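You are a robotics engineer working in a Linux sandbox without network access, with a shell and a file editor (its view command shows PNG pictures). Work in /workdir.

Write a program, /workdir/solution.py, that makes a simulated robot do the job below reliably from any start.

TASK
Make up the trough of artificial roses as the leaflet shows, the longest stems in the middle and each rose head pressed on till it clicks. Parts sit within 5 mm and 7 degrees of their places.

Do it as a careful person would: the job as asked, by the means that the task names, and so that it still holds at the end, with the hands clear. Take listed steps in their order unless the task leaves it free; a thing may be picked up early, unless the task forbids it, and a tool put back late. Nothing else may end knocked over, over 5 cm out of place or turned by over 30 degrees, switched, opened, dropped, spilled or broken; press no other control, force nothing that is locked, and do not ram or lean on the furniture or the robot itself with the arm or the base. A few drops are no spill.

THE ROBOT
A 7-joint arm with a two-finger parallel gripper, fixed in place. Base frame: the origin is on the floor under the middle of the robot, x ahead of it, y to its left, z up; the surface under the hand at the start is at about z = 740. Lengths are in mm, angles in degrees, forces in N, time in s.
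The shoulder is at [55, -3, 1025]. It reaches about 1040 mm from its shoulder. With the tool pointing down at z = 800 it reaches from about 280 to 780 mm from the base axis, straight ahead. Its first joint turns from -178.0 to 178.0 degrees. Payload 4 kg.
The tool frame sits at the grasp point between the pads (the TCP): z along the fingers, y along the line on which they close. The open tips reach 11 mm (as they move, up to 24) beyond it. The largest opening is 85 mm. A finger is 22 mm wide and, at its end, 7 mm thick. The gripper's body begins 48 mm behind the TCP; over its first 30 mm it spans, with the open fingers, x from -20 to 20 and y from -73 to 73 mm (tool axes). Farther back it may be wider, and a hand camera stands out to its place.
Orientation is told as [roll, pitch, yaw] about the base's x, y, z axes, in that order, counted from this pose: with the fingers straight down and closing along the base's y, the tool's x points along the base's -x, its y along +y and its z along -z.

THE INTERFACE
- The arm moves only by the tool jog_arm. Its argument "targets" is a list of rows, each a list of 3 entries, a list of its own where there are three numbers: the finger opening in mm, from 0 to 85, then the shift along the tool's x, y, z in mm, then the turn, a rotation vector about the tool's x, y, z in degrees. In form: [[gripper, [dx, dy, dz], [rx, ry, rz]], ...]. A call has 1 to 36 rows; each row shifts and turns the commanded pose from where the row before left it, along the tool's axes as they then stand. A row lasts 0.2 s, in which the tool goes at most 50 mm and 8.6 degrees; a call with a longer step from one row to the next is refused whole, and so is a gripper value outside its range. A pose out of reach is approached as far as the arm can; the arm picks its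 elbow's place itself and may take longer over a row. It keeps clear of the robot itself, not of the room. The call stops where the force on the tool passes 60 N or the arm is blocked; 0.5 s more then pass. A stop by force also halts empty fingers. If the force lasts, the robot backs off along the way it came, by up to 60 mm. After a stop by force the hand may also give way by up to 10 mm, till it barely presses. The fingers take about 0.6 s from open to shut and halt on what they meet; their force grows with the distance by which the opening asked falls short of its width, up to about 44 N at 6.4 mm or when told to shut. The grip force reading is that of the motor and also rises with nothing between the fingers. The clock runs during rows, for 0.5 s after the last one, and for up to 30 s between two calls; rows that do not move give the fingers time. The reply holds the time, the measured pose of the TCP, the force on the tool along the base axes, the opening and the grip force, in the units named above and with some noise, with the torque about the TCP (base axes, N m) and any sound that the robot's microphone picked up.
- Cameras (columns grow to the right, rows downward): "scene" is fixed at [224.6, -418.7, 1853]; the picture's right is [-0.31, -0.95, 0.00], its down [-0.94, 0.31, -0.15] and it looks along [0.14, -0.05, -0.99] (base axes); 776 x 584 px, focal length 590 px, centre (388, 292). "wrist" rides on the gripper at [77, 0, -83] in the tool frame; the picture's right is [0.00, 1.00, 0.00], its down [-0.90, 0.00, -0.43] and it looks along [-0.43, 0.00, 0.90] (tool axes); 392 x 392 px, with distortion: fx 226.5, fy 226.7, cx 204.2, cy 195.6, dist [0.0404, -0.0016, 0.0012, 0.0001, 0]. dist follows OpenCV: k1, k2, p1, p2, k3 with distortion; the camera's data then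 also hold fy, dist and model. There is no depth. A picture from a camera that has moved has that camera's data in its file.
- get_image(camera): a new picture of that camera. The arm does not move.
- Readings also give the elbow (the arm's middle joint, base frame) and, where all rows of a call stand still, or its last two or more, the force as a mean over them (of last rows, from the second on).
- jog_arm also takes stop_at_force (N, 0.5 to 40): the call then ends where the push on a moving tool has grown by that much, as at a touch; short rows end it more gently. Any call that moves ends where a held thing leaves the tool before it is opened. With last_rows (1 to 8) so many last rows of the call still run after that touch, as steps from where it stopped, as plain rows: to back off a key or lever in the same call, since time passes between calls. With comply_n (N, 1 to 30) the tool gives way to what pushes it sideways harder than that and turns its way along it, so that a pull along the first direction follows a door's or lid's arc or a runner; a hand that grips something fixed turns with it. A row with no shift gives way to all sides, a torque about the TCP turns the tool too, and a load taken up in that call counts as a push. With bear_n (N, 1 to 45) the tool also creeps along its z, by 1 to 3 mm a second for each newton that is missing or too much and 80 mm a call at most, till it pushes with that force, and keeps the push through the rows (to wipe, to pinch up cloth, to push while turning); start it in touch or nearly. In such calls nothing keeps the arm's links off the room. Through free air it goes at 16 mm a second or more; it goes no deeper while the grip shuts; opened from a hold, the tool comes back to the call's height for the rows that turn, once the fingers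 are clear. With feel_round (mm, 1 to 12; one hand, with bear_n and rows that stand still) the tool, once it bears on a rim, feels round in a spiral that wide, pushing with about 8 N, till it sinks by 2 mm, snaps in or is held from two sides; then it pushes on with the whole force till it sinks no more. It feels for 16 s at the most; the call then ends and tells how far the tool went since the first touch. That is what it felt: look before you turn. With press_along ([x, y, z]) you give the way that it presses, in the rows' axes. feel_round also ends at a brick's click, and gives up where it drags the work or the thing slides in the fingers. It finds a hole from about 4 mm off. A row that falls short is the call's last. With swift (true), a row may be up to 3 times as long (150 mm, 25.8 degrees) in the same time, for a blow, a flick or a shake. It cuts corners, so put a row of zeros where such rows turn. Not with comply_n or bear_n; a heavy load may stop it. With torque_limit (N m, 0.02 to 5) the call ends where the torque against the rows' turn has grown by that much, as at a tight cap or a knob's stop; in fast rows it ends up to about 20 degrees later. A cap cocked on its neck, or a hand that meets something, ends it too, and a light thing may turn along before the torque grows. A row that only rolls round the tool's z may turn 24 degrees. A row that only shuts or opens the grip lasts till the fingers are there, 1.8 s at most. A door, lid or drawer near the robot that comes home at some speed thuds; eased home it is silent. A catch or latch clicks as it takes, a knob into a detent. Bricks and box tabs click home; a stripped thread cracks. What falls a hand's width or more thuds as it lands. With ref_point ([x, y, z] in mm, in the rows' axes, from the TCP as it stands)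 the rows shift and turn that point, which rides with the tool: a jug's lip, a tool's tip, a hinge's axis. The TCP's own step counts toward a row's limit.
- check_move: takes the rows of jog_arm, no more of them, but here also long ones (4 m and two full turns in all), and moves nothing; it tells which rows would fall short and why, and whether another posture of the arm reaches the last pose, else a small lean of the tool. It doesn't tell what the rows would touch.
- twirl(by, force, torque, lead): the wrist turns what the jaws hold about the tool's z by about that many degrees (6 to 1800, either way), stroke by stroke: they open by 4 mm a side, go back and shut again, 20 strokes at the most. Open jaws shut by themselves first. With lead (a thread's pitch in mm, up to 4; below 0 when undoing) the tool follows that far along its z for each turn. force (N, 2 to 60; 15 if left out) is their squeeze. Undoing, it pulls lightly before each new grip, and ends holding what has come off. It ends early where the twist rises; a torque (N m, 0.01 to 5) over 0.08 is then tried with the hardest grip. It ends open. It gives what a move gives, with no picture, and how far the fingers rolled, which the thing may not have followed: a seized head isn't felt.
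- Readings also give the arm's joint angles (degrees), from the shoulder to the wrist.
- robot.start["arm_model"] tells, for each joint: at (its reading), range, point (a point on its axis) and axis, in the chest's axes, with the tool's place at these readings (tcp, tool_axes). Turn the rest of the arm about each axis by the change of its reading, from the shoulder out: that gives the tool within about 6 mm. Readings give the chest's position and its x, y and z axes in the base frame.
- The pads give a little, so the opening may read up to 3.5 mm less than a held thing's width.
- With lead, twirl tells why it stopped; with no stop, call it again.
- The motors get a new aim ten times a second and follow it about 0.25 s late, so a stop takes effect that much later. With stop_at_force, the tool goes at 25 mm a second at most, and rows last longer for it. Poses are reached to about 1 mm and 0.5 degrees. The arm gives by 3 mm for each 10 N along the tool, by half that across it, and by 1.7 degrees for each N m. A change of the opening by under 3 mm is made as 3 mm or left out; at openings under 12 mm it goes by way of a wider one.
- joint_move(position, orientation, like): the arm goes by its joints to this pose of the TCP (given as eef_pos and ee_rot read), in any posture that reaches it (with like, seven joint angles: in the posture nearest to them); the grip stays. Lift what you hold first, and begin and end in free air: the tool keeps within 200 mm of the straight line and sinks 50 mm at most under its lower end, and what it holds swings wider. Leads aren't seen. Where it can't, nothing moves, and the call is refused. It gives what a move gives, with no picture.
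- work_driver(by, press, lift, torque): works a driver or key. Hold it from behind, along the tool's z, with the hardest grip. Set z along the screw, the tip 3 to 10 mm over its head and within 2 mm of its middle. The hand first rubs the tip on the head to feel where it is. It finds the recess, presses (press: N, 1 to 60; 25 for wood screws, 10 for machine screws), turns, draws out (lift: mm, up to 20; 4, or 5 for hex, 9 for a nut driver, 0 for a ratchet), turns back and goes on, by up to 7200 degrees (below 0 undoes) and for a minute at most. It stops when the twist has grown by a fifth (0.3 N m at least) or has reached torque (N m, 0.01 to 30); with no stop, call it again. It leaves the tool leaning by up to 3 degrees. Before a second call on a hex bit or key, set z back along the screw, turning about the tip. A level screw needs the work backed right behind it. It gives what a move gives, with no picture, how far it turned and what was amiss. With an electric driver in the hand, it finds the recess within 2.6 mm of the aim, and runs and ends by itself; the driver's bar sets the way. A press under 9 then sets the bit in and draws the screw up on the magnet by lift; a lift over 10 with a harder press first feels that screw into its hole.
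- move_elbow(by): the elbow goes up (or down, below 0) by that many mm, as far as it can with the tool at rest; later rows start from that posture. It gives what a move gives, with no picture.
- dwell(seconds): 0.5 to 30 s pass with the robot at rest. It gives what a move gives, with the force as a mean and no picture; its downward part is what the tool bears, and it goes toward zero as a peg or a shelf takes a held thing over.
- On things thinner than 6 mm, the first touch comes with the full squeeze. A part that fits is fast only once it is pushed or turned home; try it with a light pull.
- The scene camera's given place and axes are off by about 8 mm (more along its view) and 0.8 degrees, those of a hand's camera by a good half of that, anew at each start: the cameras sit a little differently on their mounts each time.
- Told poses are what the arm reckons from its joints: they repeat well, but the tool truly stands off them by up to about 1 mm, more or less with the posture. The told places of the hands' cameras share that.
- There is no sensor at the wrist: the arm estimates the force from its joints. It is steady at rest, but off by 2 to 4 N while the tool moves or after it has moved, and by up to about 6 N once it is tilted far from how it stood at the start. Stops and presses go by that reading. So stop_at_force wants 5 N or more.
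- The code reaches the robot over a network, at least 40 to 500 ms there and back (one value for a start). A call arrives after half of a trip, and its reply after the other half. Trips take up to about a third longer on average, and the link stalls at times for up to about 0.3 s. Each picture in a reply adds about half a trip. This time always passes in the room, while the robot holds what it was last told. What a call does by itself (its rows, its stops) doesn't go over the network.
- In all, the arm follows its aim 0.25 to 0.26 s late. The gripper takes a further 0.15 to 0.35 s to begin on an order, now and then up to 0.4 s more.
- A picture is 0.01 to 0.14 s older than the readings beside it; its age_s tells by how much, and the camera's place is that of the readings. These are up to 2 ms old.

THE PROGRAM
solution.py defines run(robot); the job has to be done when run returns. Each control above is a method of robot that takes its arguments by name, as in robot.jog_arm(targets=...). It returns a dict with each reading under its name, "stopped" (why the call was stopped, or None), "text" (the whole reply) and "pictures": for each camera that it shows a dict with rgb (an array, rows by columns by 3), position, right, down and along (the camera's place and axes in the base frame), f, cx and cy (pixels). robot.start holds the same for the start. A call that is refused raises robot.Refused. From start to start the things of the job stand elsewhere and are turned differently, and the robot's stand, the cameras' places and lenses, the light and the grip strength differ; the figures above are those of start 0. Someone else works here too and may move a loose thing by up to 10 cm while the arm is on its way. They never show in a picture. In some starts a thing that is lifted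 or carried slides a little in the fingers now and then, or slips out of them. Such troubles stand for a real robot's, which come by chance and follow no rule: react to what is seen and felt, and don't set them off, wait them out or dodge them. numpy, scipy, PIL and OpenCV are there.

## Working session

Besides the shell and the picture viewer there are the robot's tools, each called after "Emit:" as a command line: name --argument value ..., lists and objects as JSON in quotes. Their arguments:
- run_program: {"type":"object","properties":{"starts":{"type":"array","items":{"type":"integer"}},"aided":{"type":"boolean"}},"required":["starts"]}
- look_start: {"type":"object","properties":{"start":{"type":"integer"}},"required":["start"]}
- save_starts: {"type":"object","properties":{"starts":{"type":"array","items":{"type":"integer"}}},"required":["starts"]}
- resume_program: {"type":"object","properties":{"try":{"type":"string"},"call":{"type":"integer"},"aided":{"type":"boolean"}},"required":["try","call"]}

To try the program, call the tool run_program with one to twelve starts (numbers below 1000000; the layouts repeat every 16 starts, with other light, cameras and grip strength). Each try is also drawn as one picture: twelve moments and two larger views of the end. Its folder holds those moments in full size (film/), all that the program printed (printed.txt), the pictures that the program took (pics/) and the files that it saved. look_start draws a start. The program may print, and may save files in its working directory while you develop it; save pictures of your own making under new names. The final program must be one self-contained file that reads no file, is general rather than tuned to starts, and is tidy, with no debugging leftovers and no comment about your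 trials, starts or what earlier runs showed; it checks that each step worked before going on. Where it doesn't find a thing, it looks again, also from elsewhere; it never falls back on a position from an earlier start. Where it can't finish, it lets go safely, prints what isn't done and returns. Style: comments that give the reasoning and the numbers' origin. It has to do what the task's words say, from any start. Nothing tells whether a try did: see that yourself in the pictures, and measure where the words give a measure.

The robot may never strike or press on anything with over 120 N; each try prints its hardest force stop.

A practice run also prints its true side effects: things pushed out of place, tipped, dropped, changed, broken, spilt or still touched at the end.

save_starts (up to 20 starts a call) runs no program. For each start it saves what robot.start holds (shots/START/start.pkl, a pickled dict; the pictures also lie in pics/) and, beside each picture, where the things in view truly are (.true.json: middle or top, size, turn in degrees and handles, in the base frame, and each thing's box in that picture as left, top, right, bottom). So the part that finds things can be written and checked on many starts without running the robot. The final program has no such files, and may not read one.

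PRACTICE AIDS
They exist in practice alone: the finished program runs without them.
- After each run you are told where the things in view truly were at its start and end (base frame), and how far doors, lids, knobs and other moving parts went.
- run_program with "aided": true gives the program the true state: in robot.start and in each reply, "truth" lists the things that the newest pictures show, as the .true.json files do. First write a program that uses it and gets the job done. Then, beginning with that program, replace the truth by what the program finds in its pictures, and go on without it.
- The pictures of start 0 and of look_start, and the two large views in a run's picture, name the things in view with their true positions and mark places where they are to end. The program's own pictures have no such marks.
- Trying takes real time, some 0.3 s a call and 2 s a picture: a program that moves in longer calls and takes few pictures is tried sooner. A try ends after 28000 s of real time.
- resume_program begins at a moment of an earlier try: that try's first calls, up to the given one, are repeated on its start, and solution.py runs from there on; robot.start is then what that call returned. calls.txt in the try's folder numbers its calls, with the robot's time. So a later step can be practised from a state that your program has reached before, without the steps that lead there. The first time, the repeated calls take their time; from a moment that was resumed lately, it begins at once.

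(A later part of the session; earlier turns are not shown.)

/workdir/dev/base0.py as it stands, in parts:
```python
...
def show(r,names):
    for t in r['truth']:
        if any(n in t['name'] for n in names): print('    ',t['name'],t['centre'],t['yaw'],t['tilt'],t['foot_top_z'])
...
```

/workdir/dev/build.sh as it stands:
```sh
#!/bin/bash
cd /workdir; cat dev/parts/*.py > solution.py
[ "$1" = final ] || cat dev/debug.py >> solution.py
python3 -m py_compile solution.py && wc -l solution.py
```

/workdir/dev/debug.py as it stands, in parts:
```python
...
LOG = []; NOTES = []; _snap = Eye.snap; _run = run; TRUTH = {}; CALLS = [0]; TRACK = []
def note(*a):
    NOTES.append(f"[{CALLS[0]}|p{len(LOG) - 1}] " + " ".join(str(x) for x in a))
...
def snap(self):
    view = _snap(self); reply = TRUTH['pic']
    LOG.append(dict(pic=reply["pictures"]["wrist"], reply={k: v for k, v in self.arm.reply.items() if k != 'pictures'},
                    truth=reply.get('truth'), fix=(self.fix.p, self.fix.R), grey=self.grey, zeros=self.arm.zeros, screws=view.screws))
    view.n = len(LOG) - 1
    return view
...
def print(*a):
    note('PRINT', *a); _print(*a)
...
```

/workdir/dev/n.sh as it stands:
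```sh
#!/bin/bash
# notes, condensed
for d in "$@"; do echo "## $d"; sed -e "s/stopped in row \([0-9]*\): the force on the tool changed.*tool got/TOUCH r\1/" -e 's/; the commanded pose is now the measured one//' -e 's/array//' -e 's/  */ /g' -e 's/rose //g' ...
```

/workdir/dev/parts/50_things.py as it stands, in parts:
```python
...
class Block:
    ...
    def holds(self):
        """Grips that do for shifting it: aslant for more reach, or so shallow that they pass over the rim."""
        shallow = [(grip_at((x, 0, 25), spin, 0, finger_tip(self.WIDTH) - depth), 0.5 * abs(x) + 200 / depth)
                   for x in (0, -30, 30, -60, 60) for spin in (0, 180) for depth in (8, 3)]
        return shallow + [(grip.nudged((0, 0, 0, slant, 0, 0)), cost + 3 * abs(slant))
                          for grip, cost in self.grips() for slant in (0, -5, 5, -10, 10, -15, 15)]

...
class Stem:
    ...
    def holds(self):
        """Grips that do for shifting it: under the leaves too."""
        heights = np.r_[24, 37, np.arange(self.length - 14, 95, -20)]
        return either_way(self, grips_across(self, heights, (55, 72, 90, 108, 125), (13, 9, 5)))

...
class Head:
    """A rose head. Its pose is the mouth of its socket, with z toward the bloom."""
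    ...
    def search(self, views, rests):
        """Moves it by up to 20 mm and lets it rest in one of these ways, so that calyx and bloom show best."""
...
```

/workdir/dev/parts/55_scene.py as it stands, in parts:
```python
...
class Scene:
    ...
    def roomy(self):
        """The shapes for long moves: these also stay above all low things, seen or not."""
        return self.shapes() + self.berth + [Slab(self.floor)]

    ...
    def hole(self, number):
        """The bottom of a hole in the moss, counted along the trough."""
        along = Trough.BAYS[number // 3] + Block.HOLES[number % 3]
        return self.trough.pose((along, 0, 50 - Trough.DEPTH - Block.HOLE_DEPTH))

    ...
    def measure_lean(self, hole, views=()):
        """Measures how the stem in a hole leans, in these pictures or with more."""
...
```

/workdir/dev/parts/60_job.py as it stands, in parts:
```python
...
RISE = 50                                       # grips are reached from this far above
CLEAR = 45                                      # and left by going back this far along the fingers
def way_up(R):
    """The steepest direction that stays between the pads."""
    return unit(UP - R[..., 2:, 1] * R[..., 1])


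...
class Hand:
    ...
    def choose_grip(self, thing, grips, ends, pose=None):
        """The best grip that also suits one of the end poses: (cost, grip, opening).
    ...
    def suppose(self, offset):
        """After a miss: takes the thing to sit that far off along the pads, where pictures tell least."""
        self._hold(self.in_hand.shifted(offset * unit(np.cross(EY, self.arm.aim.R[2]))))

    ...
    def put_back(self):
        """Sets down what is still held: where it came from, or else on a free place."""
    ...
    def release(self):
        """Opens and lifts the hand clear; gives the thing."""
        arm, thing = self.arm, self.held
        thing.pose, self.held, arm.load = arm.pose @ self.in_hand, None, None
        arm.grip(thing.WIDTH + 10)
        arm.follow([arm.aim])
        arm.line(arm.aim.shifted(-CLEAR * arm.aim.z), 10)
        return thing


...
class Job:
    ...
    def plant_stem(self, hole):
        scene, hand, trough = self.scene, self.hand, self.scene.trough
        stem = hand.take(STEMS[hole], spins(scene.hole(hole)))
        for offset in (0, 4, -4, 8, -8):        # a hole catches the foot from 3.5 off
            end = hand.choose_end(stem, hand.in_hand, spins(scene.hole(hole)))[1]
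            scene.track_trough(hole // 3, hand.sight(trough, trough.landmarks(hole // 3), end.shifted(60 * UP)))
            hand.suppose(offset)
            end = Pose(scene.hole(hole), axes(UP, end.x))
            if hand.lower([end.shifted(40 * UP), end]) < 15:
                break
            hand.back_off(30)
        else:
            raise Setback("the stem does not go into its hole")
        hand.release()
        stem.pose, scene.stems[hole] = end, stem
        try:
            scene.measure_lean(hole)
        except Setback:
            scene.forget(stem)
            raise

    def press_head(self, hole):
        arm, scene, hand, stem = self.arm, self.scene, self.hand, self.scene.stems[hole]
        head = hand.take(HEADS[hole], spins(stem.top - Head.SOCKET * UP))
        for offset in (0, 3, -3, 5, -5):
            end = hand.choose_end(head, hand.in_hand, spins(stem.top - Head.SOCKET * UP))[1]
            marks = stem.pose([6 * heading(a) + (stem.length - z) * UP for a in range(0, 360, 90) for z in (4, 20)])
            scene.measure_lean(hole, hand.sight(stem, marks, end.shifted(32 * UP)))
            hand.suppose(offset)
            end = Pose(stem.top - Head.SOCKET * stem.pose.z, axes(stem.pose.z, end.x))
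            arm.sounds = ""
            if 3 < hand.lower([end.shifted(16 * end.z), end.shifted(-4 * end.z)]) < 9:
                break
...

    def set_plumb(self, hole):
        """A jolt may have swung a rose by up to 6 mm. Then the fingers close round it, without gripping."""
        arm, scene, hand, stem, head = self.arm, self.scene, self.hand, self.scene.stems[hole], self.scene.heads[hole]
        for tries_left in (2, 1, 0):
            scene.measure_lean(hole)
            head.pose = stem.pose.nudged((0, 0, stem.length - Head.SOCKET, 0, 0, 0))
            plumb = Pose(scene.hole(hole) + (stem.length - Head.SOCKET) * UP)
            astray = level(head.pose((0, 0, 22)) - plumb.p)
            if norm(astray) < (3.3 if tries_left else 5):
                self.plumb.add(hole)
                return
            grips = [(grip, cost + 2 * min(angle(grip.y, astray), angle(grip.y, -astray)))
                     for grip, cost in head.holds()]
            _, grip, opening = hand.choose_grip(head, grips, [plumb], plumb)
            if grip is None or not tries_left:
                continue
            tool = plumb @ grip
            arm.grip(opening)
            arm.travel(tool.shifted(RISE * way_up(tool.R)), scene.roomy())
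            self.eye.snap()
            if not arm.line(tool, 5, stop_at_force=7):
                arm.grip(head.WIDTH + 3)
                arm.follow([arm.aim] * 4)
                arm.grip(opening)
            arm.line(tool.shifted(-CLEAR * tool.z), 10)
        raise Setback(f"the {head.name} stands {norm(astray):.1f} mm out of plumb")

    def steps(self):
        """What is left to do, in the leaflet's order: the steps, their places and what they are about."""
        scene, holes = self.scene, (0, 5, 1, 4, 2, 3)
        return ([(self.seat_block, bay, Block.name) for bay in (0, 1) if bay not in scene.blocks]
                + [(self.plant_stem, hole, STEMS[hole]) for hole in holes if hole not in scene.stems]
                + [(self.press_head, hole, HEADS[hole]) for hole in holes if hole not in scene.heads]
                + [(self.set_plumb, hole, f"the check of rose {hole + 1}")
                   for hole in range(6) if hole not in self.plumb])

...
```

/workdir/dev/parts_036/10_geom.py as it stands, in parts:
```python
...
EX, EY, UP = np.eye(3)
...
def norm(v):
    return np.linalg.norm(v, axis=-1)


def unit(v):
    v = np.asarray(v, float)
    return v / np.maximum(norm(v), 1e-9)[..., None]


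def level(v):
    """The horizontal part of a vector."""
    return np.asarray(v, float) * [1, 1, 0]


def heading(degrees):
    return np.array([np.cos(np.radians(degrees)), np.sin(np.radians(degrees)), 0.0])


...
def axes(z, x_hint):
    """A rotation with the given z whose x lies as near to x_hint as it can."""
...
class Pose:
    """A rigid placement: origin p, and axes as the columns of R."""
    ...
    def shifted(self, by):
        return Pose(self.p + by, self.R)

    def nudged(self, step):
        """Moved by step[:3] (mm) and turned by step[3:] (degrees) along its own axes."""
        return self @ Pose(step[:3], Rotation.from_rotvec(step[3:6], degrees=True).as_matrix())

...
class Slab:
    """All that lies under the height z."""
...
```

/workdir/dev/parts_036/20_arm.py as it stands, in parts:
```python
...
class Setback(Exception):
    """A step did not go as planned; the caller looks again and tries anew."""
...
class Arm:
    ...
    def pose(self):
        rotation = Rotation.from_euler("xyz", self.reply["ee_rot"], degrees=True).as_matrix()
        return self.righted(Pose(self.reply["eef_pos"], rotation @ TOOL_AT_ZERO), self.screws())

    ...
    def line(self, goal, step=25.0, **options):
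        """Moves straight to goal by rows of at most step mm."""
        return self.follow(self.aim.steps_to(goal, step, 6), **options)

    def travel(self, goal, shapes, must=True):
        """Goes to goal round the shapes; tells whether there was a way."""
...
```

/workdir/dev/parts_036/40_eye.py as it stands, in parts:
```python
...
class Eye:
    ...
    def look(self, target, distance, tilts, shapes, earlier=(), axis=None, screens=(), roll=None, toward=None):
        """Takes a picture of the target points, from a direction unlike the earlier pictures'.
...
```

```bash
cd /workdir && sed -n '/^class Edges/,/^def crowd_middle/p' dev/parts/30_view.py | head -130; sed -n 75,92p dev/parts/40_eye.py; sed -n '/^def grip_at/,/^class Block/p' dev/parts/50_things.py | head -60; ls dev
```

```text
class Edges:
    """Edge points of a model, matched with the edges in one picture."""

    def __init__(self, view, pose, image, outline, reach, least=0.012):
        points, along, outward = outline
        here, normal = view.normals(pose(points), along @ pose.R.T, outward @ pose.R.T)
        offset = view.steepest_fall(image, here, normal, reach, least)
        found = np.isfinite(offset)
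        self.view, self.expected = view, np.count_nonzero(view.shows(here))
        self.points, self.normal = points[found], normal[found]
        self.pixels = here[found] + offset[found, None] * self.normal

    def errors(self, pose):
        return np.sum((self.view.project(pose(self.points)) - self.pixels) * self.normal, axis=-1)


def agreement(edges, pose, bias=0.0):
    """The share of the edge points in view that lie within 0.7 px of an edge in the picture."""
    close = sum(np.count_nonzero(np.abs(e.errors(pose) + bias) < 0.7) for e in edges)
    return close / max(sum(e.expected for e in edges), 8)


def fit(thing, views, reaches, give, pivot=None):
    """Moves a thing so that its outline meets the pictures' edges; gives the agreement.

    give is along and about the axes of the pose pivot, which is the thing's own if left out.
    Blur makes dark things a little slimmer, which is not to be taken for distance: that is the
    seventh unknown, in px.
    """
    pivot = pivot or thing.pose
    rest, x = pivot.inverse() @ thing.pose, np.zeros(7)
    for reach in reaches:
        edges = [e for view in views for e in thing.edges(view, reach)]
        x = solve(lambda x: np.concatenate([e.errors(pivot.nudged(x) @ rest) for e in edges]) + x[6],
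                  x, (*give, thing.BLUR), reach / 4)
        thing.pose = pivot.nudged(x) @ rest
    return agreement(edges, thing.pose, x[6])


def agreement_from_two_sides(thing, views, least):
    """The agreement that pictures from two sides of a round thing both reach, since one gives no depth.

    least is how many edge points each of them should show.
    """
    rated = [(np.count_nonzero(np.abs(e.errors(thing.pose)) < 1.1) / max(e.expected, least),
              np.cross(view.pose.p - thing.pose.p, thing.pose.z)) for view in views for e in thing.edges(view, 2)]
    return max((min(a, b) for (a, one), (b, other) in itertools.combinations(rated, 2)
                if 20 < angle(one, other) < 160), default=0)


def grid(*ranges):
    return np.stack(np.meshgrid(*ranges, indexing="ij"), axis=-1).astype(float)


def hidden(points, eye, shapes, reach=150):
    """Which points the shapes within reach of them hide from the eye."""
    sight = points[..., None, :] + unit(eye - points)[..., None, :] * np.arange(5, reach, 7)[:, None]
    return np.any([shape.distance(sight).min(axis=-1) < 1 for shape in shapes + [Slab(0)]], axis=0)


class Witnesses:
    """What several pictures say about where things of one colour are."""

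    def __init__(self, views, colour, rim=np.inf):
        # A pixel says 1 on that colour, -1 on grey ground, and 0 on anything else, which may hide it.
        # Wood and clay hide nothing above the trough's rim, so there is a second map for up there.
        # A pixel of slack covers the arm's own error of about 1 mm.
        self.views, self.colour, self.rim, self.maps = views, colour, rim, []
        for view in views:
            others = view.mask("any"), view.mask("green") | view.mask("pink") | view.mask("yellow")
            empty = [-np.int8(~grown(other, 1) & view.unmasked()) for other in others]
            self.maps.append(np.where(grown(view.mask(colour), 1), np.int8(1), empty))

    def verdicts(self, points):
        pixels = (view.project(points) for view in self.views)
        return np.array([np.where(points[..., 2] > self.rim, view.at(high, at), view.at(low, at))
                         for view, at, (low, high) in zip(self.views, pixels, self.maps)])

    def presence(self, points, least=2):
        """1 where enough pictures agree on something, -1 where any shows empty space, else 0."""
        verdicts = self.verdicts(points)
        return np.where((verdicts < 0).any(axis=0), -1, np.int8(np.sum(verdicts > 0, axis=0) >= least))

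    def support(self, points):
        """From -1 to 1: how well the points keep within that colour's exact outlines."""
        total, count = 0, 0
        for view in self.views:
            pixels = view.project(points)
            inside, other = view.at(view.mask(self.colour), pixels), view.at(view.mask("any"), pixels)
            total = total + np.where(inside, 1, np.where(other, 0, -1)) * view.shows(pixels)
            count = count + view.shows(pixels)
        return total / np.maximum(count, 2)

    def explain(self, centres, radii):
        """What these balls cover no longer speaks for anything else."""
        for view, image in zip(self.views, self.maps):
            covered = np.zeros(image.shape[1:], np.uint8)
            for pixel, radius in zip(view.project(centres), radii * view.scale(centres)):
                cv2.circle(covered, np.int32(pixel + 0.5).tolist(), int(min(radius, 60) + 2.5), 1, -1)
            image[(covered > 0) & (image > 0)] = 0


def best_rectangle(image, size, ring, yaws):
    """Where in the image a rectangle's inside is highest over a ring round it: (score, cell, yaw)."""
    reach = int(np.hypot(*size) / 2 + ring) + 1
    cells, found = grid(*[np.arange(-reach, reach + 1)] * 2), []
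    for yaw in yaws:
        out = (np.abs(cells @ turn(UP, yaw)[:2, :2]) - np.array(size) / 2).max(axis=-1)
        inside, outside = (out <= 0) & (out > -4 * ring), (out > 0) & (out <= ring)
        score = cv2.filter2D(np.float32(image), -1, np.float32(inside / inside.sum() - outside / outside.sum()),
                             borderType=cv2.BORDER_CONSTANT)
        found.append((score.max(), np.unravel_index(score.argmax(), score.shape), yaw))
    return max(found)
            for batch in (order[at:at + 40] for at in range(0, len(order), 40)):
                clear = arm.clearance(p[batch], R[batch], shapes, load=arm.load) > 22
                for k in np.array(batch)[clear][:1]:
                    if arm.travel(Pose(p[k], R[k]), shapes, must=False):
                        return self.snap()
        raise Setback("there is no place to look from")

    def around(self, count, target, distance, tilts, shapes, earlier=(), **wishes):
        """The earlier pictures and count more."""
        views = list(earlier)
        for _ in range(count):
            views.append(self.look(target, distance, tilts, shapes, views, **wishes))
        return views

    def triple(self, target, distance, tilts, shapes, **wishes):
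        """Three pictures for relief(), 45 mm apart; the steps lead back toward the robot."""
        views = [self.look(target, distance, tilts, shapes, **wishes)]
        start, inward = self.arm.aim, unit(level(self.arm.shoulder - self.arm.aim.p))
def grip_at(point, spin, lean, beyond=0.0):
    """The tool's pose in a thing's frame, with the point between the fingers, beyond the TCP.

    The tool leans from the thing's z toward the side spin, and has the camera on that side.
    """
    side, cos, sin = heading(spin), np.cos(np.radians(lean)), np.sin(np.radians(lean))
    R = axes(-cos * UP - sin * side, cos * side - sin * UP)
    return Pose(point - beyond * R[:, 2], R)


def grips_across(thing, heights, leans, depths):
    """Grips and costs for a round thing that lies: from its upper side, with the tips that much beyond its axis."""
    upper = np.degrees(np.arctan2(*thing.pose.R[2, 1::-1])) if thing.pose.z[2] > -0.9 else 0
    return [(grip_at((0, 0, height), upper + roll, lean, finger_tip(thing.WIDTH) - depth),
             0.5 * abs(roll) + 4 * (max(depths) - depth))   # deeper is safer
            for height in heights for lean in leans for roll in (0, -14, 14, -28, 28) for depth in depths]


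def either_way(thing, grips):
    """The grips with the camera at either side, and upright ones preferred."""
    return [(grip.nudged((0, 0, 0, 0, 0, flip)), cost + 0.3 * angle(thing.pose.R @ grip.z, -UP))
            for grip, cost in grips for flip in (0, 180)]


class Trough:
    """Its pose is the middle of the rim, with x along it and y away from the robot."""

    LENGTH, WIDTH, HEIGHT, DEPTH = 324, 70, 46, 38
    BAYS = (-77.15, 77.15)                      # the bays' middles; each is 150.3 by 51.7
    GIVE = (20, 20, 10, 0.001, 0.001, 5)        # it stands level
    BLUR = 0.001
    name = "trough"

    def __init__(self, pose):
        self.pose, self.screens = pose, []

    def shapes(self):
        return [Box(self.pose.shifted(-self.HEIGHT / 2 * UP), (self.LENGTH, self.WIDTH, self.HEIGHT))]

    def under(self, points):
        """Whether it stands under any of the points."""
        return np.all(np.abs(self.pose.local(points)[..., :2]) < (self.LENGTH / 2, self.WIDTH / 2), axis=-1).any()

    def edges(self, view, reach):
        """The rim's long edges and its cross edges. It is lighter in red than what lies beside it, inside and out."""
        outer = edge_points(rectangle(-162, 162, -35, 35, 0), 6)
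        bays = [edge_points(rectangle(x - 75.15, x + 75.15, -25.85, 25.85, 0), 6) * [[[1]], [[1]], [[-1]]]
                for x in self.BAYS]
        outline = np.concatenate([outer] + bays, axis=1)
        points = self.pose(outline[0])
        here, normal = view.normals(points, outline[1] @ self.pose.R.T, outline[2] @ self.pose.R.T)
        # A wall that shows as a narrow strip would blur into the edge above it.
        wall = np.sum((view.project(points - self.DEPTH * UP) - here) * normal, axis=-1)
        keep = (wall < 0.3) | (wall > 5) | (reach > 4)
        # So would the two edges of the divider, 4 thick, into each other from far off.
        keep &= (np.abs(outline[0, :, 0]) > 3) | (view.scale(points) > 1)
        keep &= ~hidden(points, view.pose.p, view.screens + self.screens)
        return [Edges(view, self.pose, view.rgb[..., 0], outline[:, keep & (outline[1, :, k] != 0)], reach, 0.02)
                for k in (0, 1)]

ba.py
ba2.py
base0.py
bend.py
build.sh
ctest.py
debug.py
ed.py
extent.py
f.sh
gtest.py
htest.py
lean.py
lib.py
ltest.py
mont.py
moves.py
n.sh
parts
parts_031
parts_036
parts_before_wrap
resume.txt
rtest.py
slides.py
solution_before_wrap.py
stest.py
tab.py
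tr.py
tr2.py
trial_drop.py
trial_work.py
ttest.py
utest.py
wob.py
```

```bash
cd /workdir && sed -n '/sides = np.multiply.outer((-1, 1)/,/@/p' dev/parts/50_things.py | head -5; sed -n '/def refine_lean/,/staticmethod\|classmethod/p' dev/parts/50_things.py | tail -22; cat dev/ltest.py; python3 - <<'EOF'
import glob,re,numpy as np
rows=[]
for f in sorted(glob.glob('/workdir/runs/03[0-47]_*/notes.txt')):
    on=False
    for l in open(f):
        if '=====' in l: on='set_plumb' in l
        m=re.search(r'lean (\d) .*off \[\s*(\S+)\s+(\S+?)\s*\] \[\[(\S+), (\S+)\]\]',l)
        if on and m:
            rows.append((f.split('/')[3],int(m[1]),*map(float,m.groups()[1:])))
A=np.array([r[1:] for r in rows]); print(len(A))
for k in (0,1,2):
    B=A[(A[:,0]==k)|(A[:,0]==5-k)]; e=np.hypot(B[:,3],B[:,4]); o=np.hypot(B[:,1],B[:,2]); t=np.hypot(B[:,1]+B[:,3],B[:,2]+B[:,4])
    print(k,len(B),'err pct',np.percentile(e,[50,90,97,100]).round(1),'est',np.histogram(o,[0,1,1.5,2,2.5,3,3.3,4,5,9])[0],'true',np.histogram(t,[0,1,1.5,2,2.5,3,3.3,4,5,9])[0])
for r in rows:
    if np.hypot(r[2],r[3])>2.4 or np.hypot(r[2]+r[4],r[3]+r[5])>3: print(r[0][:3]+r[0][9:],r[1],round(np.hypot(r[2],r[3]),1),round(np.hypot(r[2]+r[4],r[3]+r[5]),1),end=' | ')
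EOF
```

```text
            sides = np.multiply.outer((-1, 1), unit(np.cross(hole - view.pose.p, UP)))[:, None, None]
            seen = ~hidden(hole + heights * UP, view.pose.p, view.screens + self.screens)
            inner, outer = (view.at(view.greenness, view.project(shafts + sides * (radii + by))) for by in (-1.3, 1.3))
            scores += (np.clip(inner - outer, -0.05, 0.05) * seen).sum(axis=(0, 2))
        way = ways[scores.argmax()]
    def refine_lean(self, views, hole):
        """Fits one that stands in the hole with that bottom.

        A slight jolt swings it by its 2 degrees of play, so every lean is tried first: at the right
        one, the shaft is greener than what lies beside it.
        """
        pivot = Pose(hole + Block.HOLE_DEPTH / 2 * UP)
        ways = unit(grid(*[np.radians(np.arange(-2.75, 2.8, 0.25))] * 2, [1]).reshape(-1, 3))
        heights = np.arange(90, self.length - 2, 2)[:, None]
        radii = np.where(heights < self.length - self.PIN, self.RADIUS, 2.2)
        shafts, scores = pivot.p + ways[:, None] * (heights - Block.HOLE_DEPTH / 2), 0
        for view in views:
            sides = np.multiply.outer((-1, 1), unit(np.cross(hole - view.pose.p, UP)))[:, None, None]
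            seen = ~hidden(hole + heights * UP, view.pose.p, view.screens + self.screens)
            inner, outer = (view.at(view.greenness, view.project(shafts + sides * (radii + by))) for by in (-1.3, 1.3))
            scores += (np.clip(inner - outer, -0.05, 0.05) * seen).sum(axis=(0, 2))
        way = ways[scores.argmax()]
        self.pose, self.planted = Pose(pivot.p - Block.HOLE_DEPTH / 2 * way, axes(way, self.pose.x)), True
        fit(self, views, (3, 3, 2, 2), (1, 1, 0.3, 1.5, 1.5, 0.001), pivot)
        return agreement_from_two_sides(self, views, 18)

    @staticmethod
"""replay of the stem measure before a press: old against refine_lean"""
import sys; sys.path.insert(0,'/workdir/dev')
from lib import *
for run in sys.argv[1:]:
    d,V=loadrun(run); out=[]
    for k,f in enumerate(d['fits']):
        if 'before' not in f or f['before'][0][0]!='Stem' or len(f['views'])!=2: continue
        b=thing_of(f['before'][0]); sc=[thing_of(s) for s in f['scene']]; tr=sc[0]
        if not tr.under(b.pose.p) or b.pose.z[2]<0.9 or V[f['views'][0]].reply['opening']>46: continue
        holes=[tr.pose((Trough.BAYS[n//3]+Block.HOLES[n%3],0,50-Trough.DEPTH-Block.HOLE_DEPTH)) for n in range(6)]
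        hole=min(holes,key=lambda h:norm(h-b.pose.p))
        b.screens=shapes_of([t for t in sc if norm(t.pose.p-b.pose.p)>0.01])
        vs=[V[n] for n in f['views']]; q=b.refine_lean(vs,hole)
        a=thing_of(f['after'][0]) if 'after' in f else None
        cnt=[int(np.count_nonzero(np.abs(b.edges(v,2)[0].errors(b.pose))<1)) for v in vs]
        out.append(f"{k}:q{q:.2f} d{norm(a.top-b.top) if a else -1:.1f} t{angle(b.pose.z,UP):.1f} {cnt[0]},{cnt[1]}")
    print(run[-2:],' | '.join(out))
282
0 91 err pct [1.  2.  2.5 3.3] est [16 20 18 14  9  1  5  4  4] true [21 21 22 10  7  1  5  3  1]
1 97 err pct [0.9 1.8 2.3 3.7] est [20 21 16 12  6  3  9  7  1] true [27 18 17 12  7  2  2  4  8]
2 94 err pct [0.9 1.7 2.3 9. ] est [19 22 18 12  7  1  6  3  3] true [21 27 14  8  5  4  5  5  3]
030100 4 2.6 2.0 | 030101 3 11.6 9.4 | 030101 3 6.0 5.5 | 030101 3 3.7 2.9 | 030101 4 10.7 7.1 | 030101 4 8.1 6.6 | 030101 4 9.4 6.6 | 030101 5 4.5 2.3 | 030102 4 3.6 3.3 | 030102 4 3.7 2.4 | 030102 4 4.1 4.1 | 030102 5 2.6 2.6 | 030103 1 2.5 2.1 | 030103 2 3.4 3.1 | 030103 2 1.0 3.2 | 030103 3 2.5 1.5 | 030104 3 3.7 4.2 | 030104 3 9.5 8.6 | 030104 3 15.7 23.5 | 030104 3 5.1 4.0 | 030108 4 4.3 3.8 | 030108 4 3.0 2.1 | 030108 5 2.6 1.3 | 030109 5 3.6 1.1 | 030109 5 6.1 4.8 | 030109 5 5.5 3.4 | 030109 5 3.3 2.8 | 030110 0 2.4 1.6 | 030110 1 2.5 1.8 | 030110 2 2.5 2.0 | 030110 3 2.6 2.6 | 030110 4 3.8 2.7 | 030110 4 4.7 5.5 | 030111 1 3.7 5.5 | 030111 4 3.1 2.4 | 031106 1 4.5 4.1 | 031112 3 2.5 2.4 | 031117 4 4.9 4.6 | 031117 4 2.6 3.0 | 031117 5 2.4 1.0 | 031118 2 2.3 3.1 | 031118 5 2.7 2.8 | 031125 1 2.5 1.1 | 031125 2 2.7 1.0 | 032120 2 3.8 3.8 | 032120 2 3.0 2.9 | 032121 2 2.8 3.2 | 032121 4 3.0 3.3 | 032121 5 3.2 3.2 | 032122 0 2.5 1.6 | 032123 1 2.8 1.7 | 032127 2 2.6 2.1 | 032128 2 4.2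 3.9 | 032128 4 4.9 5.5 | 032129 3 3.8 4.4 | 032129 3 4.0 4.3 | 032129 5 4.9 4.1 | 032129 5 2.6 2.8 | 033107 0 2.7 2.6 | 033107 5 2.6 2.2 | 033109 0 4.1 3.5 | 033109 0 3.6 3.3 | 033109 0 3.5 3.3 | 033109 5 2.8 2.7 | 034111 1 3.5 5.1 | 034111 2 6.9 5.7 | 034111 2 2.4 1.1 | 034111 4 3.9 5.1 | 034111 5 1.1 3.5 | 034114 4 2.8 2.2 | 034114 5 5.6 5.3 | 034130 2 1.8 3.4 | 037133 5 5.2 4.9 | 037136 3 4.5 4.5 | 037136 4 4.5 4.5 | 037137 2 2.9 4.0 | 037137 4 3.4 2.9 | 037137 4 3.5 3.2 | 037137 4 3.4 2.4 | 037137 5 3.6 1.8 | 037137 5 4.1 2.3 | 037137 5 2.7 1.9 | 037138 2 3.4 3.6 | 
```

```bash
cd /workdir && python3 - <<'EOF'
p='/workdir/dev/parts/60_job.py'; s=open(p).read()
a=s.index('    def set_plumb(self, hole):'); b=s.index('    def steps(self):')
s=s[:a]+'''    def set_plumb(self, hole):
        """A jolt may have swung a rose over by its play, which is up to 6 mm at the head. Then it is stood up again."""
        scene, stem, head = self.scene, self.scene.stems[hole], self.scene.heads[hole]
        for tries_left in (2, 1, 0):
            scene.measure_lean(hole)
            head.pose = stem.pose.nudged((0, 0, stem.length - Head.SOCKET, 0, 0, 0))
            plumb = Pose(scene.hole(hole) + (stem.length - Head.SOCKET) * UP, axes(UP, head.pose.x))
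            astray = norm(head.pose((0, 0, 22)) - plumb((0, 0, 22)))
            if astray < (3 if tries_left else 5):       # the measure is good to 2 mm
                self.plumb.add(hole)
                return
            if tries_left:
                self.hand.right(head, plumb)
        raise Setback(f"the {head.name} stands {astray:.1f} mm out of plumb")

'''+s[b:]
a="""        arm.line(arm.aim.shifted(-CLEAR * arm.aim.z), 10)
        return thing
"""
assert s.count(a)==1
s=s.replace(a,a+'''
    def right(self, head, end):
        """Holds a head that sits on its stem and swings it to the pose end, if the fingers have room."""
        arm = self.arm
        _, grip, opening = self.choose_grip(head, head.holds(), [end])
        if grip is None:
            return
        tool = head.pose @ grip
        arm.grip(opening)
        arm.travel(tool.shifted(RISE * way_up(tool.R)), self.scene.roomy())
        self.eye.snap()
        if not arm.line(tool, 5, stop_at_force=7):
            arm.grip(head.WIDTH - 2)
            arm.line(end @ grip, 1)
            arm.grip(opening)
        arm.line(arm.aim.shifted(-CLEAR * tool.z), 10)
''')
s=s.replace("for offset in (0, 4, -4, 8, -8):        # a hole catches the foot from 3.5 off","for offset in (0, 0, 4, -4, 8, -8):     # a hole catches the foot from 3.5 off")
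s=s.replace("for offset in (0, 3, -3, 5, -5):","for offset in (0, 0, 3, -3, 5, -5):")
s=s.replace('''"""After a miss: takes the thing to sit that far off along the pads, where pictures tell least."""''',
'''"""Takes the thing to sit that far off along the pads, where pictures tell least.

        That is for after a second miss: one alone may come from a slide, which the next pictures show.
        """''')
open(p,'w').write(s)
EOF
cat > dev/trial.py <<'EOF'
rng=np.random.default_rng(1); sc=job.scene
def offs():
    sc.eye.look(sc.trough.pose.p+45*UP,440,(15,25),sc.roomy()+[Slab(sc.table+300)],toward=sc.trough.pose.R@(0,-0.35,1))
    T=LOG[-1]['truth']; tr=[t for t in T if 'trough' in t['name']][0]
    B=sorted([np.array(t['centre'],float) for t in T if 'moss' in t['name']],key=lambda c:c@sc.trough.pose.x)
    U=unit(level(B[1]-B[0])); H=[b+x*U for b in B for x in (-51,0,51)]
    C=[np.array(t['centre'],float) for t in T if 'head' in t['name']]
    return [round(float(min(norm(level(c-h)) for c in C)),1) for h in H], tr['centre'][:2]
job.eye.snap()
note('OFFS start',*offs())
for it in range(14):
    k=[2,3,1,4,0,5,3,2][it%8]; stem,head=sc.stems[k],sc.heads[k]
    try:
        sc.measure_lean(k); head.pose=stem.pose.nudged((0,0,stem.length-Head.SOCKET,0,0,0))
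        way=unit(UP+np.radians(1.9)*heading(rng.uniform(0,360)))
        job.hand.right(head,Pose(sc.hole(k)+10*UP+(stem.length-Head.SOCKET-10)*way,axes(way,head.pose.x)))
        note('OFFS knocked',k,*offs())
        n=len([x for x in NOTES if 'lean %d'%k in x])
        job.set_plumb(k)
        note('OFFS righted',k,*offs(),'measures',len([x for x in NOTES if 'lean %d'%k in x])-n)
    except Setback as e:
        note('OFFS setback',e); job.hand.put_back()
EOF
dev/build.sh; for s in 136 137 133 138; do grep "set_plumb 0" runs/037_start$s/notes.txt; done; echo "037_start137 647" > dev/resume.txt; grep -n "^64[5-9] " runs/037_start137/calls.txt
```

```text
2591 solution.py
[816|p188] ===== set_plumb 0 clock 1244.3
[647|p140] ===== set_plumb 0 clock 932.2
[675|p139] ===== set_plumb 0 clock 1300.5
[613|p136] ===== set_plumb 0 clock 1134.2
645:645 930.6 s jog_arm
646:646 932.2 s jog_arm
647:647 932.2 s get_image
648:648 934.0 s jog_arm
649:649 936.1 s jog_arm
```

Emit:
resume_program --try "037_start137" --call 647 --aided true

```text
start 137: the program ran to its end; ended at 2173 s after 754 calls; force stops 0; side effects: none; picture: runs/038_start137/film.png
truly, at the start (base frame, mm): moss block middle [262.0, -520.0, 774.0], turned -142.0 degrees; moss block middle [501.0, -605.0, 772.0], turned -8.0 degrees; short stem middle [495.0, -140.0, 756.0], turned 45.0 degrees; medium stem middle [515.0, -237.0, 831.0], turned -135.0 degrees; long stem middle [519.0, -349.0, 845.0], turned -135.0 degrees; long stem middle [462.0, -290.0, 846.0], turned -135.0 degrees; medium stem middle [571.0, -294.0, 831.0], turned -135.0 degrees; short stem middle [406.0, -236.0, 815.0], turned -135.0 degrees; yellow rose head middle [148.0, -601.0, 787.0], turned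 -135.0 degrees; pink rose head middle [152.0, -711.0, 787.0], turned -135.0 degrees; white rose head middle [92.0, -544.0, 787.0], turned -135.0 degrees; white rose head middle [95.0, -654.0, 787.0], turned -135.0 degrees; pink rose head middle [39.0, -598.0, 787.0], turned -135.0 degrees; yellow rose head middle [205.0, -658.0, 787.0], turned -135.0 degrees; flower kit board middle [343.0, -484.0, 758.0], turned -135.0 degrees; flower trough middle [380.0, -521.0, 772.0], turned -135.0 degrees
truly, at the end (base frame, mm): moss block middle [434.0, -467.0, 782.0], turned 45.0 degrees; moss block middle [323.0, -577.0, 782.0], turned -135.0 degrees; short stem middle [290.0, -610.0, 835.0], turned -32.0 degrees; medium stem middle [328.0, -576.0, 850.0], turned -75.0 degrees; long stem middle [356.0, -539.0, 865.0], turned 62.0 degrees; long stem middle [397.0, -508.0, 865.0], turned 174.0 degrees; medium stem middle [438.0, -468.0, 850.0], turned -98.0 degrees; short stem middle [474.0, -429.0, 835.0], turned -72.0 degrees; yellow rose head middle [290.0, -614.0, 910.0], turned -45.0 degrees; pink rose head middle [435.0, -468.0, 940.0], turned -48.0 degrees; white rose head middle [359.0, -540.0, 970.0], turned -90.0 degrees; white rose head middle [397.0, -504.0, 970.0], turned -105.0 degrees; pink rose head middle [324.0, -578.0, 940.0], turned -90.0 degrees; yellow rose head middle [470.0, -430.0, 910.0], turned -90.0 degrees; flower trough middle [379.0, -522.0, 772.0], turned -135.0 degrees; flower kit board middle [343.0, -484.0, 758.0], turned -135.0 degrees
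pics 148 calls 1401 cpu 61 wall 1207 clock 2172.6
```

```bash
cd /workdir; grep OFFS runs/038_start137/notes.txt | cut -c1-140; grep -c . runs/038_start137/notes.txt; grep -E "TOUCH|stopped|heard" runs/038_start137/notes.txt | head -5 | cut -c1-200
```

```text
[650|p1] OFFS start [1.3, 1.4, 4.2, 2.1, 4.1, 1.2] [379.0, -522.0]
[671|p5] OFFS knocked 2 [1.3, 1.4, 5.1, 1.3, 4.1, 1.2] [379.0, -522.0]
[700|p11] OFFS righted 2 [1.3, 1.4, 4.6, 1.3, 4.1, 1.2] [379.0, -522.0] measures 2
[721|p15] OFFS knocked 3 [1.3, 1.4, 4.6, 1.3, 1.0, 2.4] [379.0, -522.0]
[733|p18] OFFS righted 3 [1.3, 1.4, 4.6, 1.3, 1.0, 2.4] [379.0, -522.0] measures 1
[754|p22] OFFS knocked 1 [1.3, 4.2, 4.3, 0.8, 2.2, 2.4] [379.0, -522.0]
[805|p31] OFFS righted 1 [0.9, 0.0, 5.2, 0.9, 3.6, 2.2] [379.0, -522.0] measures 3
[825|p35] OFFS knocked 4 [0.9, 0.0, 5.2, 0.9, 5.4, 0.9] [379.0, -522.0]
[861|p41] OFFS righted 4 [0.9, 0.0, 5.2, 5.1, 1.0, 0.9] [379.0, -522.0] measures 2
[883|p45] OFFS knocked 0 [4.4, 0.0, 5.2, 5.1, 1.4, 0.9] [379.0, -522.0]
[931|p54] OFFS righted 0 [1.1, 0.0, 5.2, 5.1, 1.4, 0.9] [379.0, -522.0] measures 3
[957|p58] OFFS knocked 5 [3.2, 0.0, 5.2, 5.1, 1.0, 2.1] [379.0, -522.0]
[996|p67] OFFS righted 5 [3.2, 0.0, 5.2, 5.1, 1.0, 3.2] [379.0, -522.0] measures 3
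[1014|p71] OFFS knocked 3 [3.2, 0.0, 5.2, 5.8, 1.0, 3.2] [379.0, -522.0]
[1044|p77] OFFS righted 3 [3.2, 0.0, 5.2, 1.3, 1.0, 3.2] [379.0, -522.0] measures 2
[1064|p81] OFFS knocked 2 [3.2, 0.0, 5.7, 1.3, 1.0, 3.2] [379.0, -522.0]
[1110|p90] OFFS righted 2 [3.2, 0.0, 1.3, 1.3, 1.0, 3.2] [379.0, -522.0] measures 3
[1130|p94] OFFS knocked 2 [3.2, 0.0, 5.0, 1.3, 1.0, 3.2] [379.0, -522.0]
[1159|p100] OFFS righted 2 [3.2, 0.0, 1.3, 1.3, 1.0, 3.2] [379.0, -522.0] measures 2
[1182|p104] OFFS knocked 3 [3.2, 0.0, 1.3, 2.2, 1.0, 3.2] [379.0, -522.0]
[1193|p107] OFFS righted 3 [3.2, 0.0, 1.3, 2.2, 1.0, 3.2] [379.0, -522.0] measures 1
[1213|p111] OFFS knocked 1 [3.7, 5.1, 1.3, 1.3, 1.0, 3.3] [379.0, -522.0]
[1260|p120] OFFS righted 1 [3.7, 1.4, 1.3, 1.3, 1.0, 3.3] [379.0, -522.0] measures 3
[1280|p124] OFFS knocked 4 [3.7, 2.2, 1.3, 0.9, 0.0, 2.3] [379.0, -522.0]
[1292|p127] OFFS righted 4 [3.7, 2.2, 1.3, 0.9, 0.0, 2.3] [379.0, -522.0] measures 1
[1314|p131] OFFS knocked 0 [4.4, 1.4, 1.3, 0.9, 1.0, 2.3] [379.0, -522.0]
[1344|p137] OFFS righted 0 [0.9, 1.4, 1.3, 0.9, 1.0, 2.3] [379.0, -522.0] measures 2
[1370|p141] OFFS knocked 5 [1.1, 1.4, 1.3, 1.1, 1.4, 4.7] [379.0, -522.0]
[1401|p147] OFFS righted 5 [1.1, 1.4, 1.3, 1.1, 1.4, 3.4] [379.0, -522.0] measures 2
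175
[748|p21] jog_arm stopped in row 1: the held thing left the tool; the commanded pose is now the measured one [ 4. -3.  1.] [433.2, -467.9, 952.0] 44.4 []
[769|p25] jog_arm stopped in row 5: the held thing left the tool; the commanded pose is now the measured one [ 2. -1.  0.] [434.5, -464.9, 952.2] 43.7 []
[789|p28] jog_arm stopped in row 1: the held thing left the tool; the commanded pose is now the measured one [ 2. -2.  1.] [438.7, -464.3, 953.5] 43.7 []
[820|p34] jog_arm stopped in row 1: the held thing left the tool; the commanded pose is now the measured one [ 5. -2. -1.] [327.7, -578.9, 951.3] 52.1 []
[843|p38] jog_arm stopped in row 1: the held thing left the tool; the commanded pose is now the measured one [ 4. -3. -0.] [330.4, -578.0, 953.3] 48.7 []
```

```bash
cd /workdir && dev/n.sh 038_start137 | grep -vE "measure [0-9]|=====" | sed -e 's/stem err\[[^]]*\]//' -e 's/jog_arm stopped in/STOP/' -e 's/: the held thing left the tool//' | cut -c1-110 | head -120
```

```text
## 038_start137
[650|p1] OFFS start [1.3, 1.4, 4.2, 2.1, 4.1, 1.2] [379.0, -522.0]
[659|p3] lean 2 [] +2 long  t1.2/2 off [-1.4 3.1] [[-0.5, 0.3]]
[659|p3] grip white head 0.0 (([ 0., 0., 37.]), 0) (62,) 0.1s
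[671|p5] OFFS knocked 2 [1.3, 1.4, 5.1, 1.3, 4.1, 1.2] [379.0, -522.0]
[679|p7] lean 2 [] +2 long  t1.5/2 off [-5.6 -1.7] [[-1.1, 0.7]]
[679|p7] grip white head 0.0 (([ 0., 0., 37.]), 0) (62,) 0.1s
[696|p10] lean 2 [] +2 long  t1.0/2 off [1.6 0.1] [[-0.9, 3.1]]
[700|p11] OFFS righted 2 [1.3, 1.4, 4.6, 1.3, 4.1, 1.2] [379.0, -522.0] measures 2
[709|p13] lean 3 [] +2 long  t0.4/0 off [-0. 1.3] [[-0.3, -0.7]]
[709|p13] grip white head 7.0 (([ 0., 0., 37.]), 0) (62,) 0.1s
[721|p15] OFFS knocked 3 [1.3, 1.4, 4.6, 1.3, 1.0, 2.4] [379.0, -522.0]
[730|p17] lean 3 [] +2 long  t0.2/0 off [0.3 0.7] [[-0.6, -0.4]]
[733|p18] OFFS righted 3 [1.3, 1.4, 4.6, 1.3, 1.0, 2.4] [379.0, -522.0] measures 1
[742|p20] lean 1 [] +2 medium  t0.6/0 off [-0.8 -2. ] [[0.2, -0.1]]
[742|p20] grip pink head 0.0 (([ 0., 0., 37.]), 0) (62,) 0.0s
[748|p21] STOP row 1 [ 4. -3. 1.] [433.2, -467.9, 952.0] 44.4 []
[754|p22] OFFS knocked 1 [1.3, 4.2, 4.3, 0.8, 2.2, 2.4] [379.0, -522.0]
[762|p24] lean 1 [] +2 medium  t1.7/2 off [3. 3.] [[-0.6, -0.0]]
[762|p24] grip pink head 0.0 (([ 0., 0., 37.]), 0) (62,) 0.1s
[769|p25] STOP row 5 [ 2. -1. 0.] [434.5, -464.9, 952.2] 43.7 []
[781|p27] lean 1 [] +2 medium  t1.7/2 off [4. 2.3] [[-0.3, -0.9]]
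[781|p27] grip pink head 0.0 (([ 0., 0., 37.]), 0) (62,) 0.1s
[789|p28] STOP row 1 [ 2. -2. 1.] [438.7, -464.3, 953.5] 43.7 []
[802|p30] lean 1 [] +2 medium  t0.4/0 off [-0.3 1.3] [[0.3, -1.5]]
[805|p31] OFFS righted 1 [0.9, 0.0, 5.2, 0.9, 3.6, 2.2] [379.0, -522.0] measures 3
[813|p33] lean 4 [] +2 medium  t1.3/1 off [ 2.9 -1.8] [[-0.6, -0.5]]
[813|p33] grip pink head 12.0 (([ 0., 0., 37.]), 0) (62,) 0.1s
[820|p34] STOP row 1 [ 5. -2. -1.] [327.7, -578.9, 951.3] 52.1 []
[825|p35] OFFS knocked 4 [0.9, 0.0, 5.2, 0.9, 5.4, 0.9] [379.0, -522.0]
[835|p37] lean 4 [] +2 medium  t1.9/2 off [ 4.6 -1.3] [[-0.6, -1.1]]
[835|p37] grip pink head 6.0 (([ 0., 0., 37.]), 0) (62,) 0.1s
[843|p38] STOP row 1 [ 4. -3. -0.] [330.4, -578.0, 953.3] 48.7 []
[857|p40] lean 4 [] +2 medium  t0.2/0 off [0.6 0.5] [[-0.6, -0.5]]
[861|p41] OFFS righted 4 [0.9, 0.0, 5.2, 5.1, 1.0, 0.9] [379.0, -522.0] measures 2
[871|p43] lean 0 [] +2 short  t0.2/0 off [0.1 0.7] [[-0.7, -1.0]]
[871|p43] grip yellow head 0.0 (([ 0., 0., 37.]), 0) (62,) 0.0s
[883|p45] OFFS knocked 0 [4.4, 0.0, 5.2, 5.1, 1.4, 0.9] [379.0, -522.0]
[891|p47] lean 0 [] +2 short  t2.1/2 off [-2.2 3.9] [[-0.1, -0.5]]
[891|p47] grip yellow head 0.0 (([ 0., 0., 37.]), 0) (62,) 0.1s
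[909|p50] lean 0 [] +2 short  t1.3/0 off [1.2 2.8] [[-0.5, -0.7]]
[909|p50] grip yellow head 0.0 (([ 0., 0., 37.]), 0) (62,) 0.1s
[928|p53] lean 0 [] +2 short  t0.7/1 off [ 0.9 -0.8] [[-1.2, -0.3]]
[931|p54] OFFS righted 0 [1.1, 0.0, 5.2, 5.1, 1.4, 0.9] [379.0, -522.0] measures 3
[942|p56] lean 5 [] +2 short  t1.2/0 off [-1.5 -2.1] [[-0.1, 0.2]]
[942|p56] grip yellow head 7.0 (([ 0., 0., 37.]), 0) (62,) 0.1s
[952|p57] STOP row 4 [ 4. -4. -1.] [285.9, -612.4, 923.6] 43.7 []
[957|p58] OFFS knocked 5 [3.2, 0.0, 5.2, 5.1, 1.0, 2.1] [379.0, -522.0]
[964|p60] lean 5 [] +2 short  t1.7/1 off [-3.2 1.4] [[0.4, 0.2]]
[964|p60] grip yellow head 4.0 (([ 0., 0., 37.]), 0) (62,) 0.1s
[979|p63] lean 5 [] +2 short  t2.4/0 off [-4.8 -1.7] [[1.5, 0.3]]
[979|p63] grip yellow head 7.0 (([ 0., 0., 37.]), 0) (62,) 0.1s
[993|p66] lean 5 [] +2 short  t0.2/2 off [ 0.2 -0.2] [[0.7, 0.8]]
[996|p67] OFFS righted 5 [3.2, 0.0, 5.2, 5.1, 1.0, 3.2] [379.0, -522.0] measures 3
[1001|p69] lean 3 [] +2 long  t1.4/2 off [ 3.5 -2. ] [[-0.1, 0.1]]
[1001|p69] grip white head 7.0 (([ 1., 1., 37.]), 20) (62,) 0.1s
[1014|p71] OFFS knocked 3 [3.2, 0.0, 5.2, 5.8, 1.0, 3.2] [379.0, -522.0]
[1024|p73] lean 3 [] +2 long  t1.6/2 off [ 4.2 -3.1] [[-0.5, -0.5]]
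[1024|p73] grip white head 7.0 (([ 1., 1., 37.]), 20) (62,) 0.1s
[1041|p76] lean 3 [] +2 long  t0.2/0 off [0.1 0.4] [[-0.1, 0.3]]
[1044|p77] OFFS righted 3 [3.2, 0.0, 5.2, 1.3, 1.0, 3.2] [379.0, -522.0] measures 2
[1053|p79] lean 2 [] +2 long  t1.4/2 off [0.4 4. ] [[-0.0, 0.3]]
[1053|p79] grip white head 0.0 (([ 0., 0., 37.]), 0) (62,) 0.1s
[1064|p81] OFFS knocked 2 [3.2, 0.0, 5.7, 1.3, 1.0, 3.2] [379.0, -522.0]
[1073|p83] lean 2 [] +2 long  t1.7/2 off [-4.2 3.3] [[-0.5, -0.0]]
[1073|p83] grip white head 0.0 (([ 0., 0., 37.]), 0) (62,) 0.1s
[1089|p86] lean 2 [] +2 long  t1.1/0 off [-0.2 -3.7] [[-1.3, 2.3]]
[1089|p86] grip white head 0.0 (([ 0., 0., 37.]), 0) (62,) 0.0s
[1096|p87] STOP row 1 [ 4. -3. 1.] [397.9, -506.4, 983.1] 49.9 []
[1097|p87] STOP row 4 [ 4. -2. 0.] [398.5, -502.8, 983.4] 43.7 []
[1107|p89] lean 2 [] +2 long  t0.5/0 off [-1.4 -0.9] [[-0.7, -0.4]]
[1110|p90] OFFS righted 2 [3.2, 0.0, 1.3, 1.3, 1.0, 3.2] [379.0, -522.0] measures 3
[1118|p92] lean 2 [] +2 long  t0.6/0 off [-1.4 -2.5] [[-0.8, 0.4]]
[1118|p92] grip white head 0.0 (([ 0., 0., 37.]), 0) (62,) 0.1s
[1130|p94] OFFS knocked 2 [3.2, 0.0, 5.0, 1.3, 1.0, 3.2] [379.0, -522.0]
[1138|p96] lean 2 [] +2 long  t1.6/1 off [-5.7 -1.5] [[-0.2, 0.2]]
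[1138|p96] grip white head 0.0 (([ 0., 0., 37.]), 0) (62,) 0.0s
[1155|p99] lean 2 [] +2 long  t0.7/0 off [ 0.1 -2.3] [[-1.4, 1.3]]
[1159|p100] OFFS righted 2 [3.2, 0.0, 1.3, 1.3, 1.0, 3.2] [379.0, -522.0] measures 2
[1169|p102] lean 3 [] +2 long  t0.3/0 off [1.7 0.4] [[-0.8, 1.2]]
[1169|p102] grip white head 2.0 (([ 0., 0., 37.]), 0) (62,) 0.1s
[1178|p103] STOP row 3 [ 1. -2. 1.] [364.3, -541.1, 982.6] 52.1 []
[1182|p104] OFFS knocked 3 [3.2, 0.0, 1.3, 2.2, 1.0, 3.2] [379.0, -522.0]
[1190|p106] lean 3 [] +2 long  t0.6/0 off [0.9 1.7] [[-1.0, -0.0]]
[1193|p107] OFFS righted 3 [3.2, 0.0, 1.3, 2.2, 1.0, 3.2] [379.0, -522.0] measures 1
[1201|p109] lean 1 [] +2 medium  t0.2/0 off [-0.8 0.2] [[0.3, -0.7]]
[1201|p109] grip pink head 0.0 (([ 0., 0., 37.]), 0) (62,) 0.1s
[1213|p111] OFFS knocked 1 [3.7, 5.1, 1.3, 1.3, 1.0, 3.3] [379.0, -522.0]
[1221|p113] lean 1 [] +2 medium  t2.0/2 off [ 0.4 -5.7] [[-1.7, -0.7]]
[1221|p113] grip pink head 0.0 (([ 0., 0., 37.]), 0) (62,) 0.0s
[1227|p114] STOP row 1 [ 4. -1. 0.] [435.0, -471.7, 953.0] 43.7 []
[1228|p114] STOP row 6 [ 4. -4. 1.] [434.7, -466.6, 953.1] 43.7 []
[1238|p116] lean 1 [] +2 medium  t1.4/2 off [-0.9 -3.7] [[-2.5, -0.9]]
[1238|p116] grip pink head 0.0 (([ 0., 0., 37.]), 0) (62,) 0.0s
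[1257|p119] lean 1 [] +2 medium  t0.7/1 off [ 2.3 -0.3] [[-0.3, -0.4]]
[1260|p120] OFFS righted 1 [3.7, 1.4, 1.3, 1.3, 1.0, 3.3] [379.0, -522.0] measures 3
[1268|p122] lean 4 [] +2 medium  t0.1/0 off [ 0.2 -0.1] [[-0.1, -0.7]]
[1268|p122] grip pink head 0.0 (([ 0., 0., 37.]), 0) (62,) 0.1s
[1275|p123] STOP row 1 [ 2. -2. -0.] [324.3, -576.0, 953.6] 43.7 []
[1280|p124] OFFS knocked 4 [3.7, 2.2, 1.3, 0.9, 0.0, 2.3] [379.0, -522.0]
[1289|p126] lean 4 [] +2 medium  t0.6/0 off [ 1.5 -0.8] [[-1.2, 0.4]]
[1292|p127] OFFS righted 4 [3.7, 2.2, 1.3, 0.9, 0.0, 2.3] [379.0, -522.0] measures 1
[1302|p129] lean 0 [] +2 short  t1.4/2 off [-1.1 -2.3] [[-1.3, -0.3]]
[1302|p129] grip yellow head 0.0 (([ 0., 0., 37.]), 0) (62,) 0.0s
[1314|p131] OFFS knocked 0 [4.4, 1.4, 1.3, 0.9, 1.0, 2.3] [379.0, -522.0]
[1322|p133] lean 0 [] +2 short  t2.1/2 off [-1.6 4.2] [[0.0, -0.7]]
[1322|p133] grip yellow head 0.0 (([ 0., 0., 37.]), 0) (62,) 0.0s
[1341|p136] lean 0 [] +2 short  t1.0/0 off [ 2. -0.4] [[-2.0, 0.4]]
[1344|p137] OFFS righted 0 [0.9, 1.4, 1.3, 0.9, 1.0, 2.3] [379.0, -522.0] measures 2
[1354|p139] lean 5 [] +2 short  t1.5/2 off [ 2.6 -1.3] [[-1.0, 1.6]]
[1354|p139] grip yellow head 24.0 (([ 0., 0., 37.]), 0) (62,) 0.1s
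[1365|p140] STOP row 4 [ 4. -2. -1.] [290.9, -616.9, 922.1] 52.1 []
[1370|p141] OFFS knocked 5 [1.1, 1.4, 1.3, 1.1, 1.4, 4.7] [379.0, -522.0]
[1377|p143] lean 5 [] +2 short  t2.0/2 off [-0.9 -4.2] [[0.6, 0.0]]
[1377|p143] grip yellow head 17.0 (([ 0., 0., 37.]), 0) (62,) 0.1s
[1384|p144] STOP row 4 [ 5. -3. -2.] [288.6, -614.4, 922.7] 49.9 []
[1396|p146] lean 5 [] +2 short  t0.5/1 off [-0.3 -1.2] [[1.7, -0.0]]
[1401|p147] OFFS righted 5 [1.1, 1.4, 1.3, 1.1, 1.4, 3.4] [379.0, -522.0] measures 2
```

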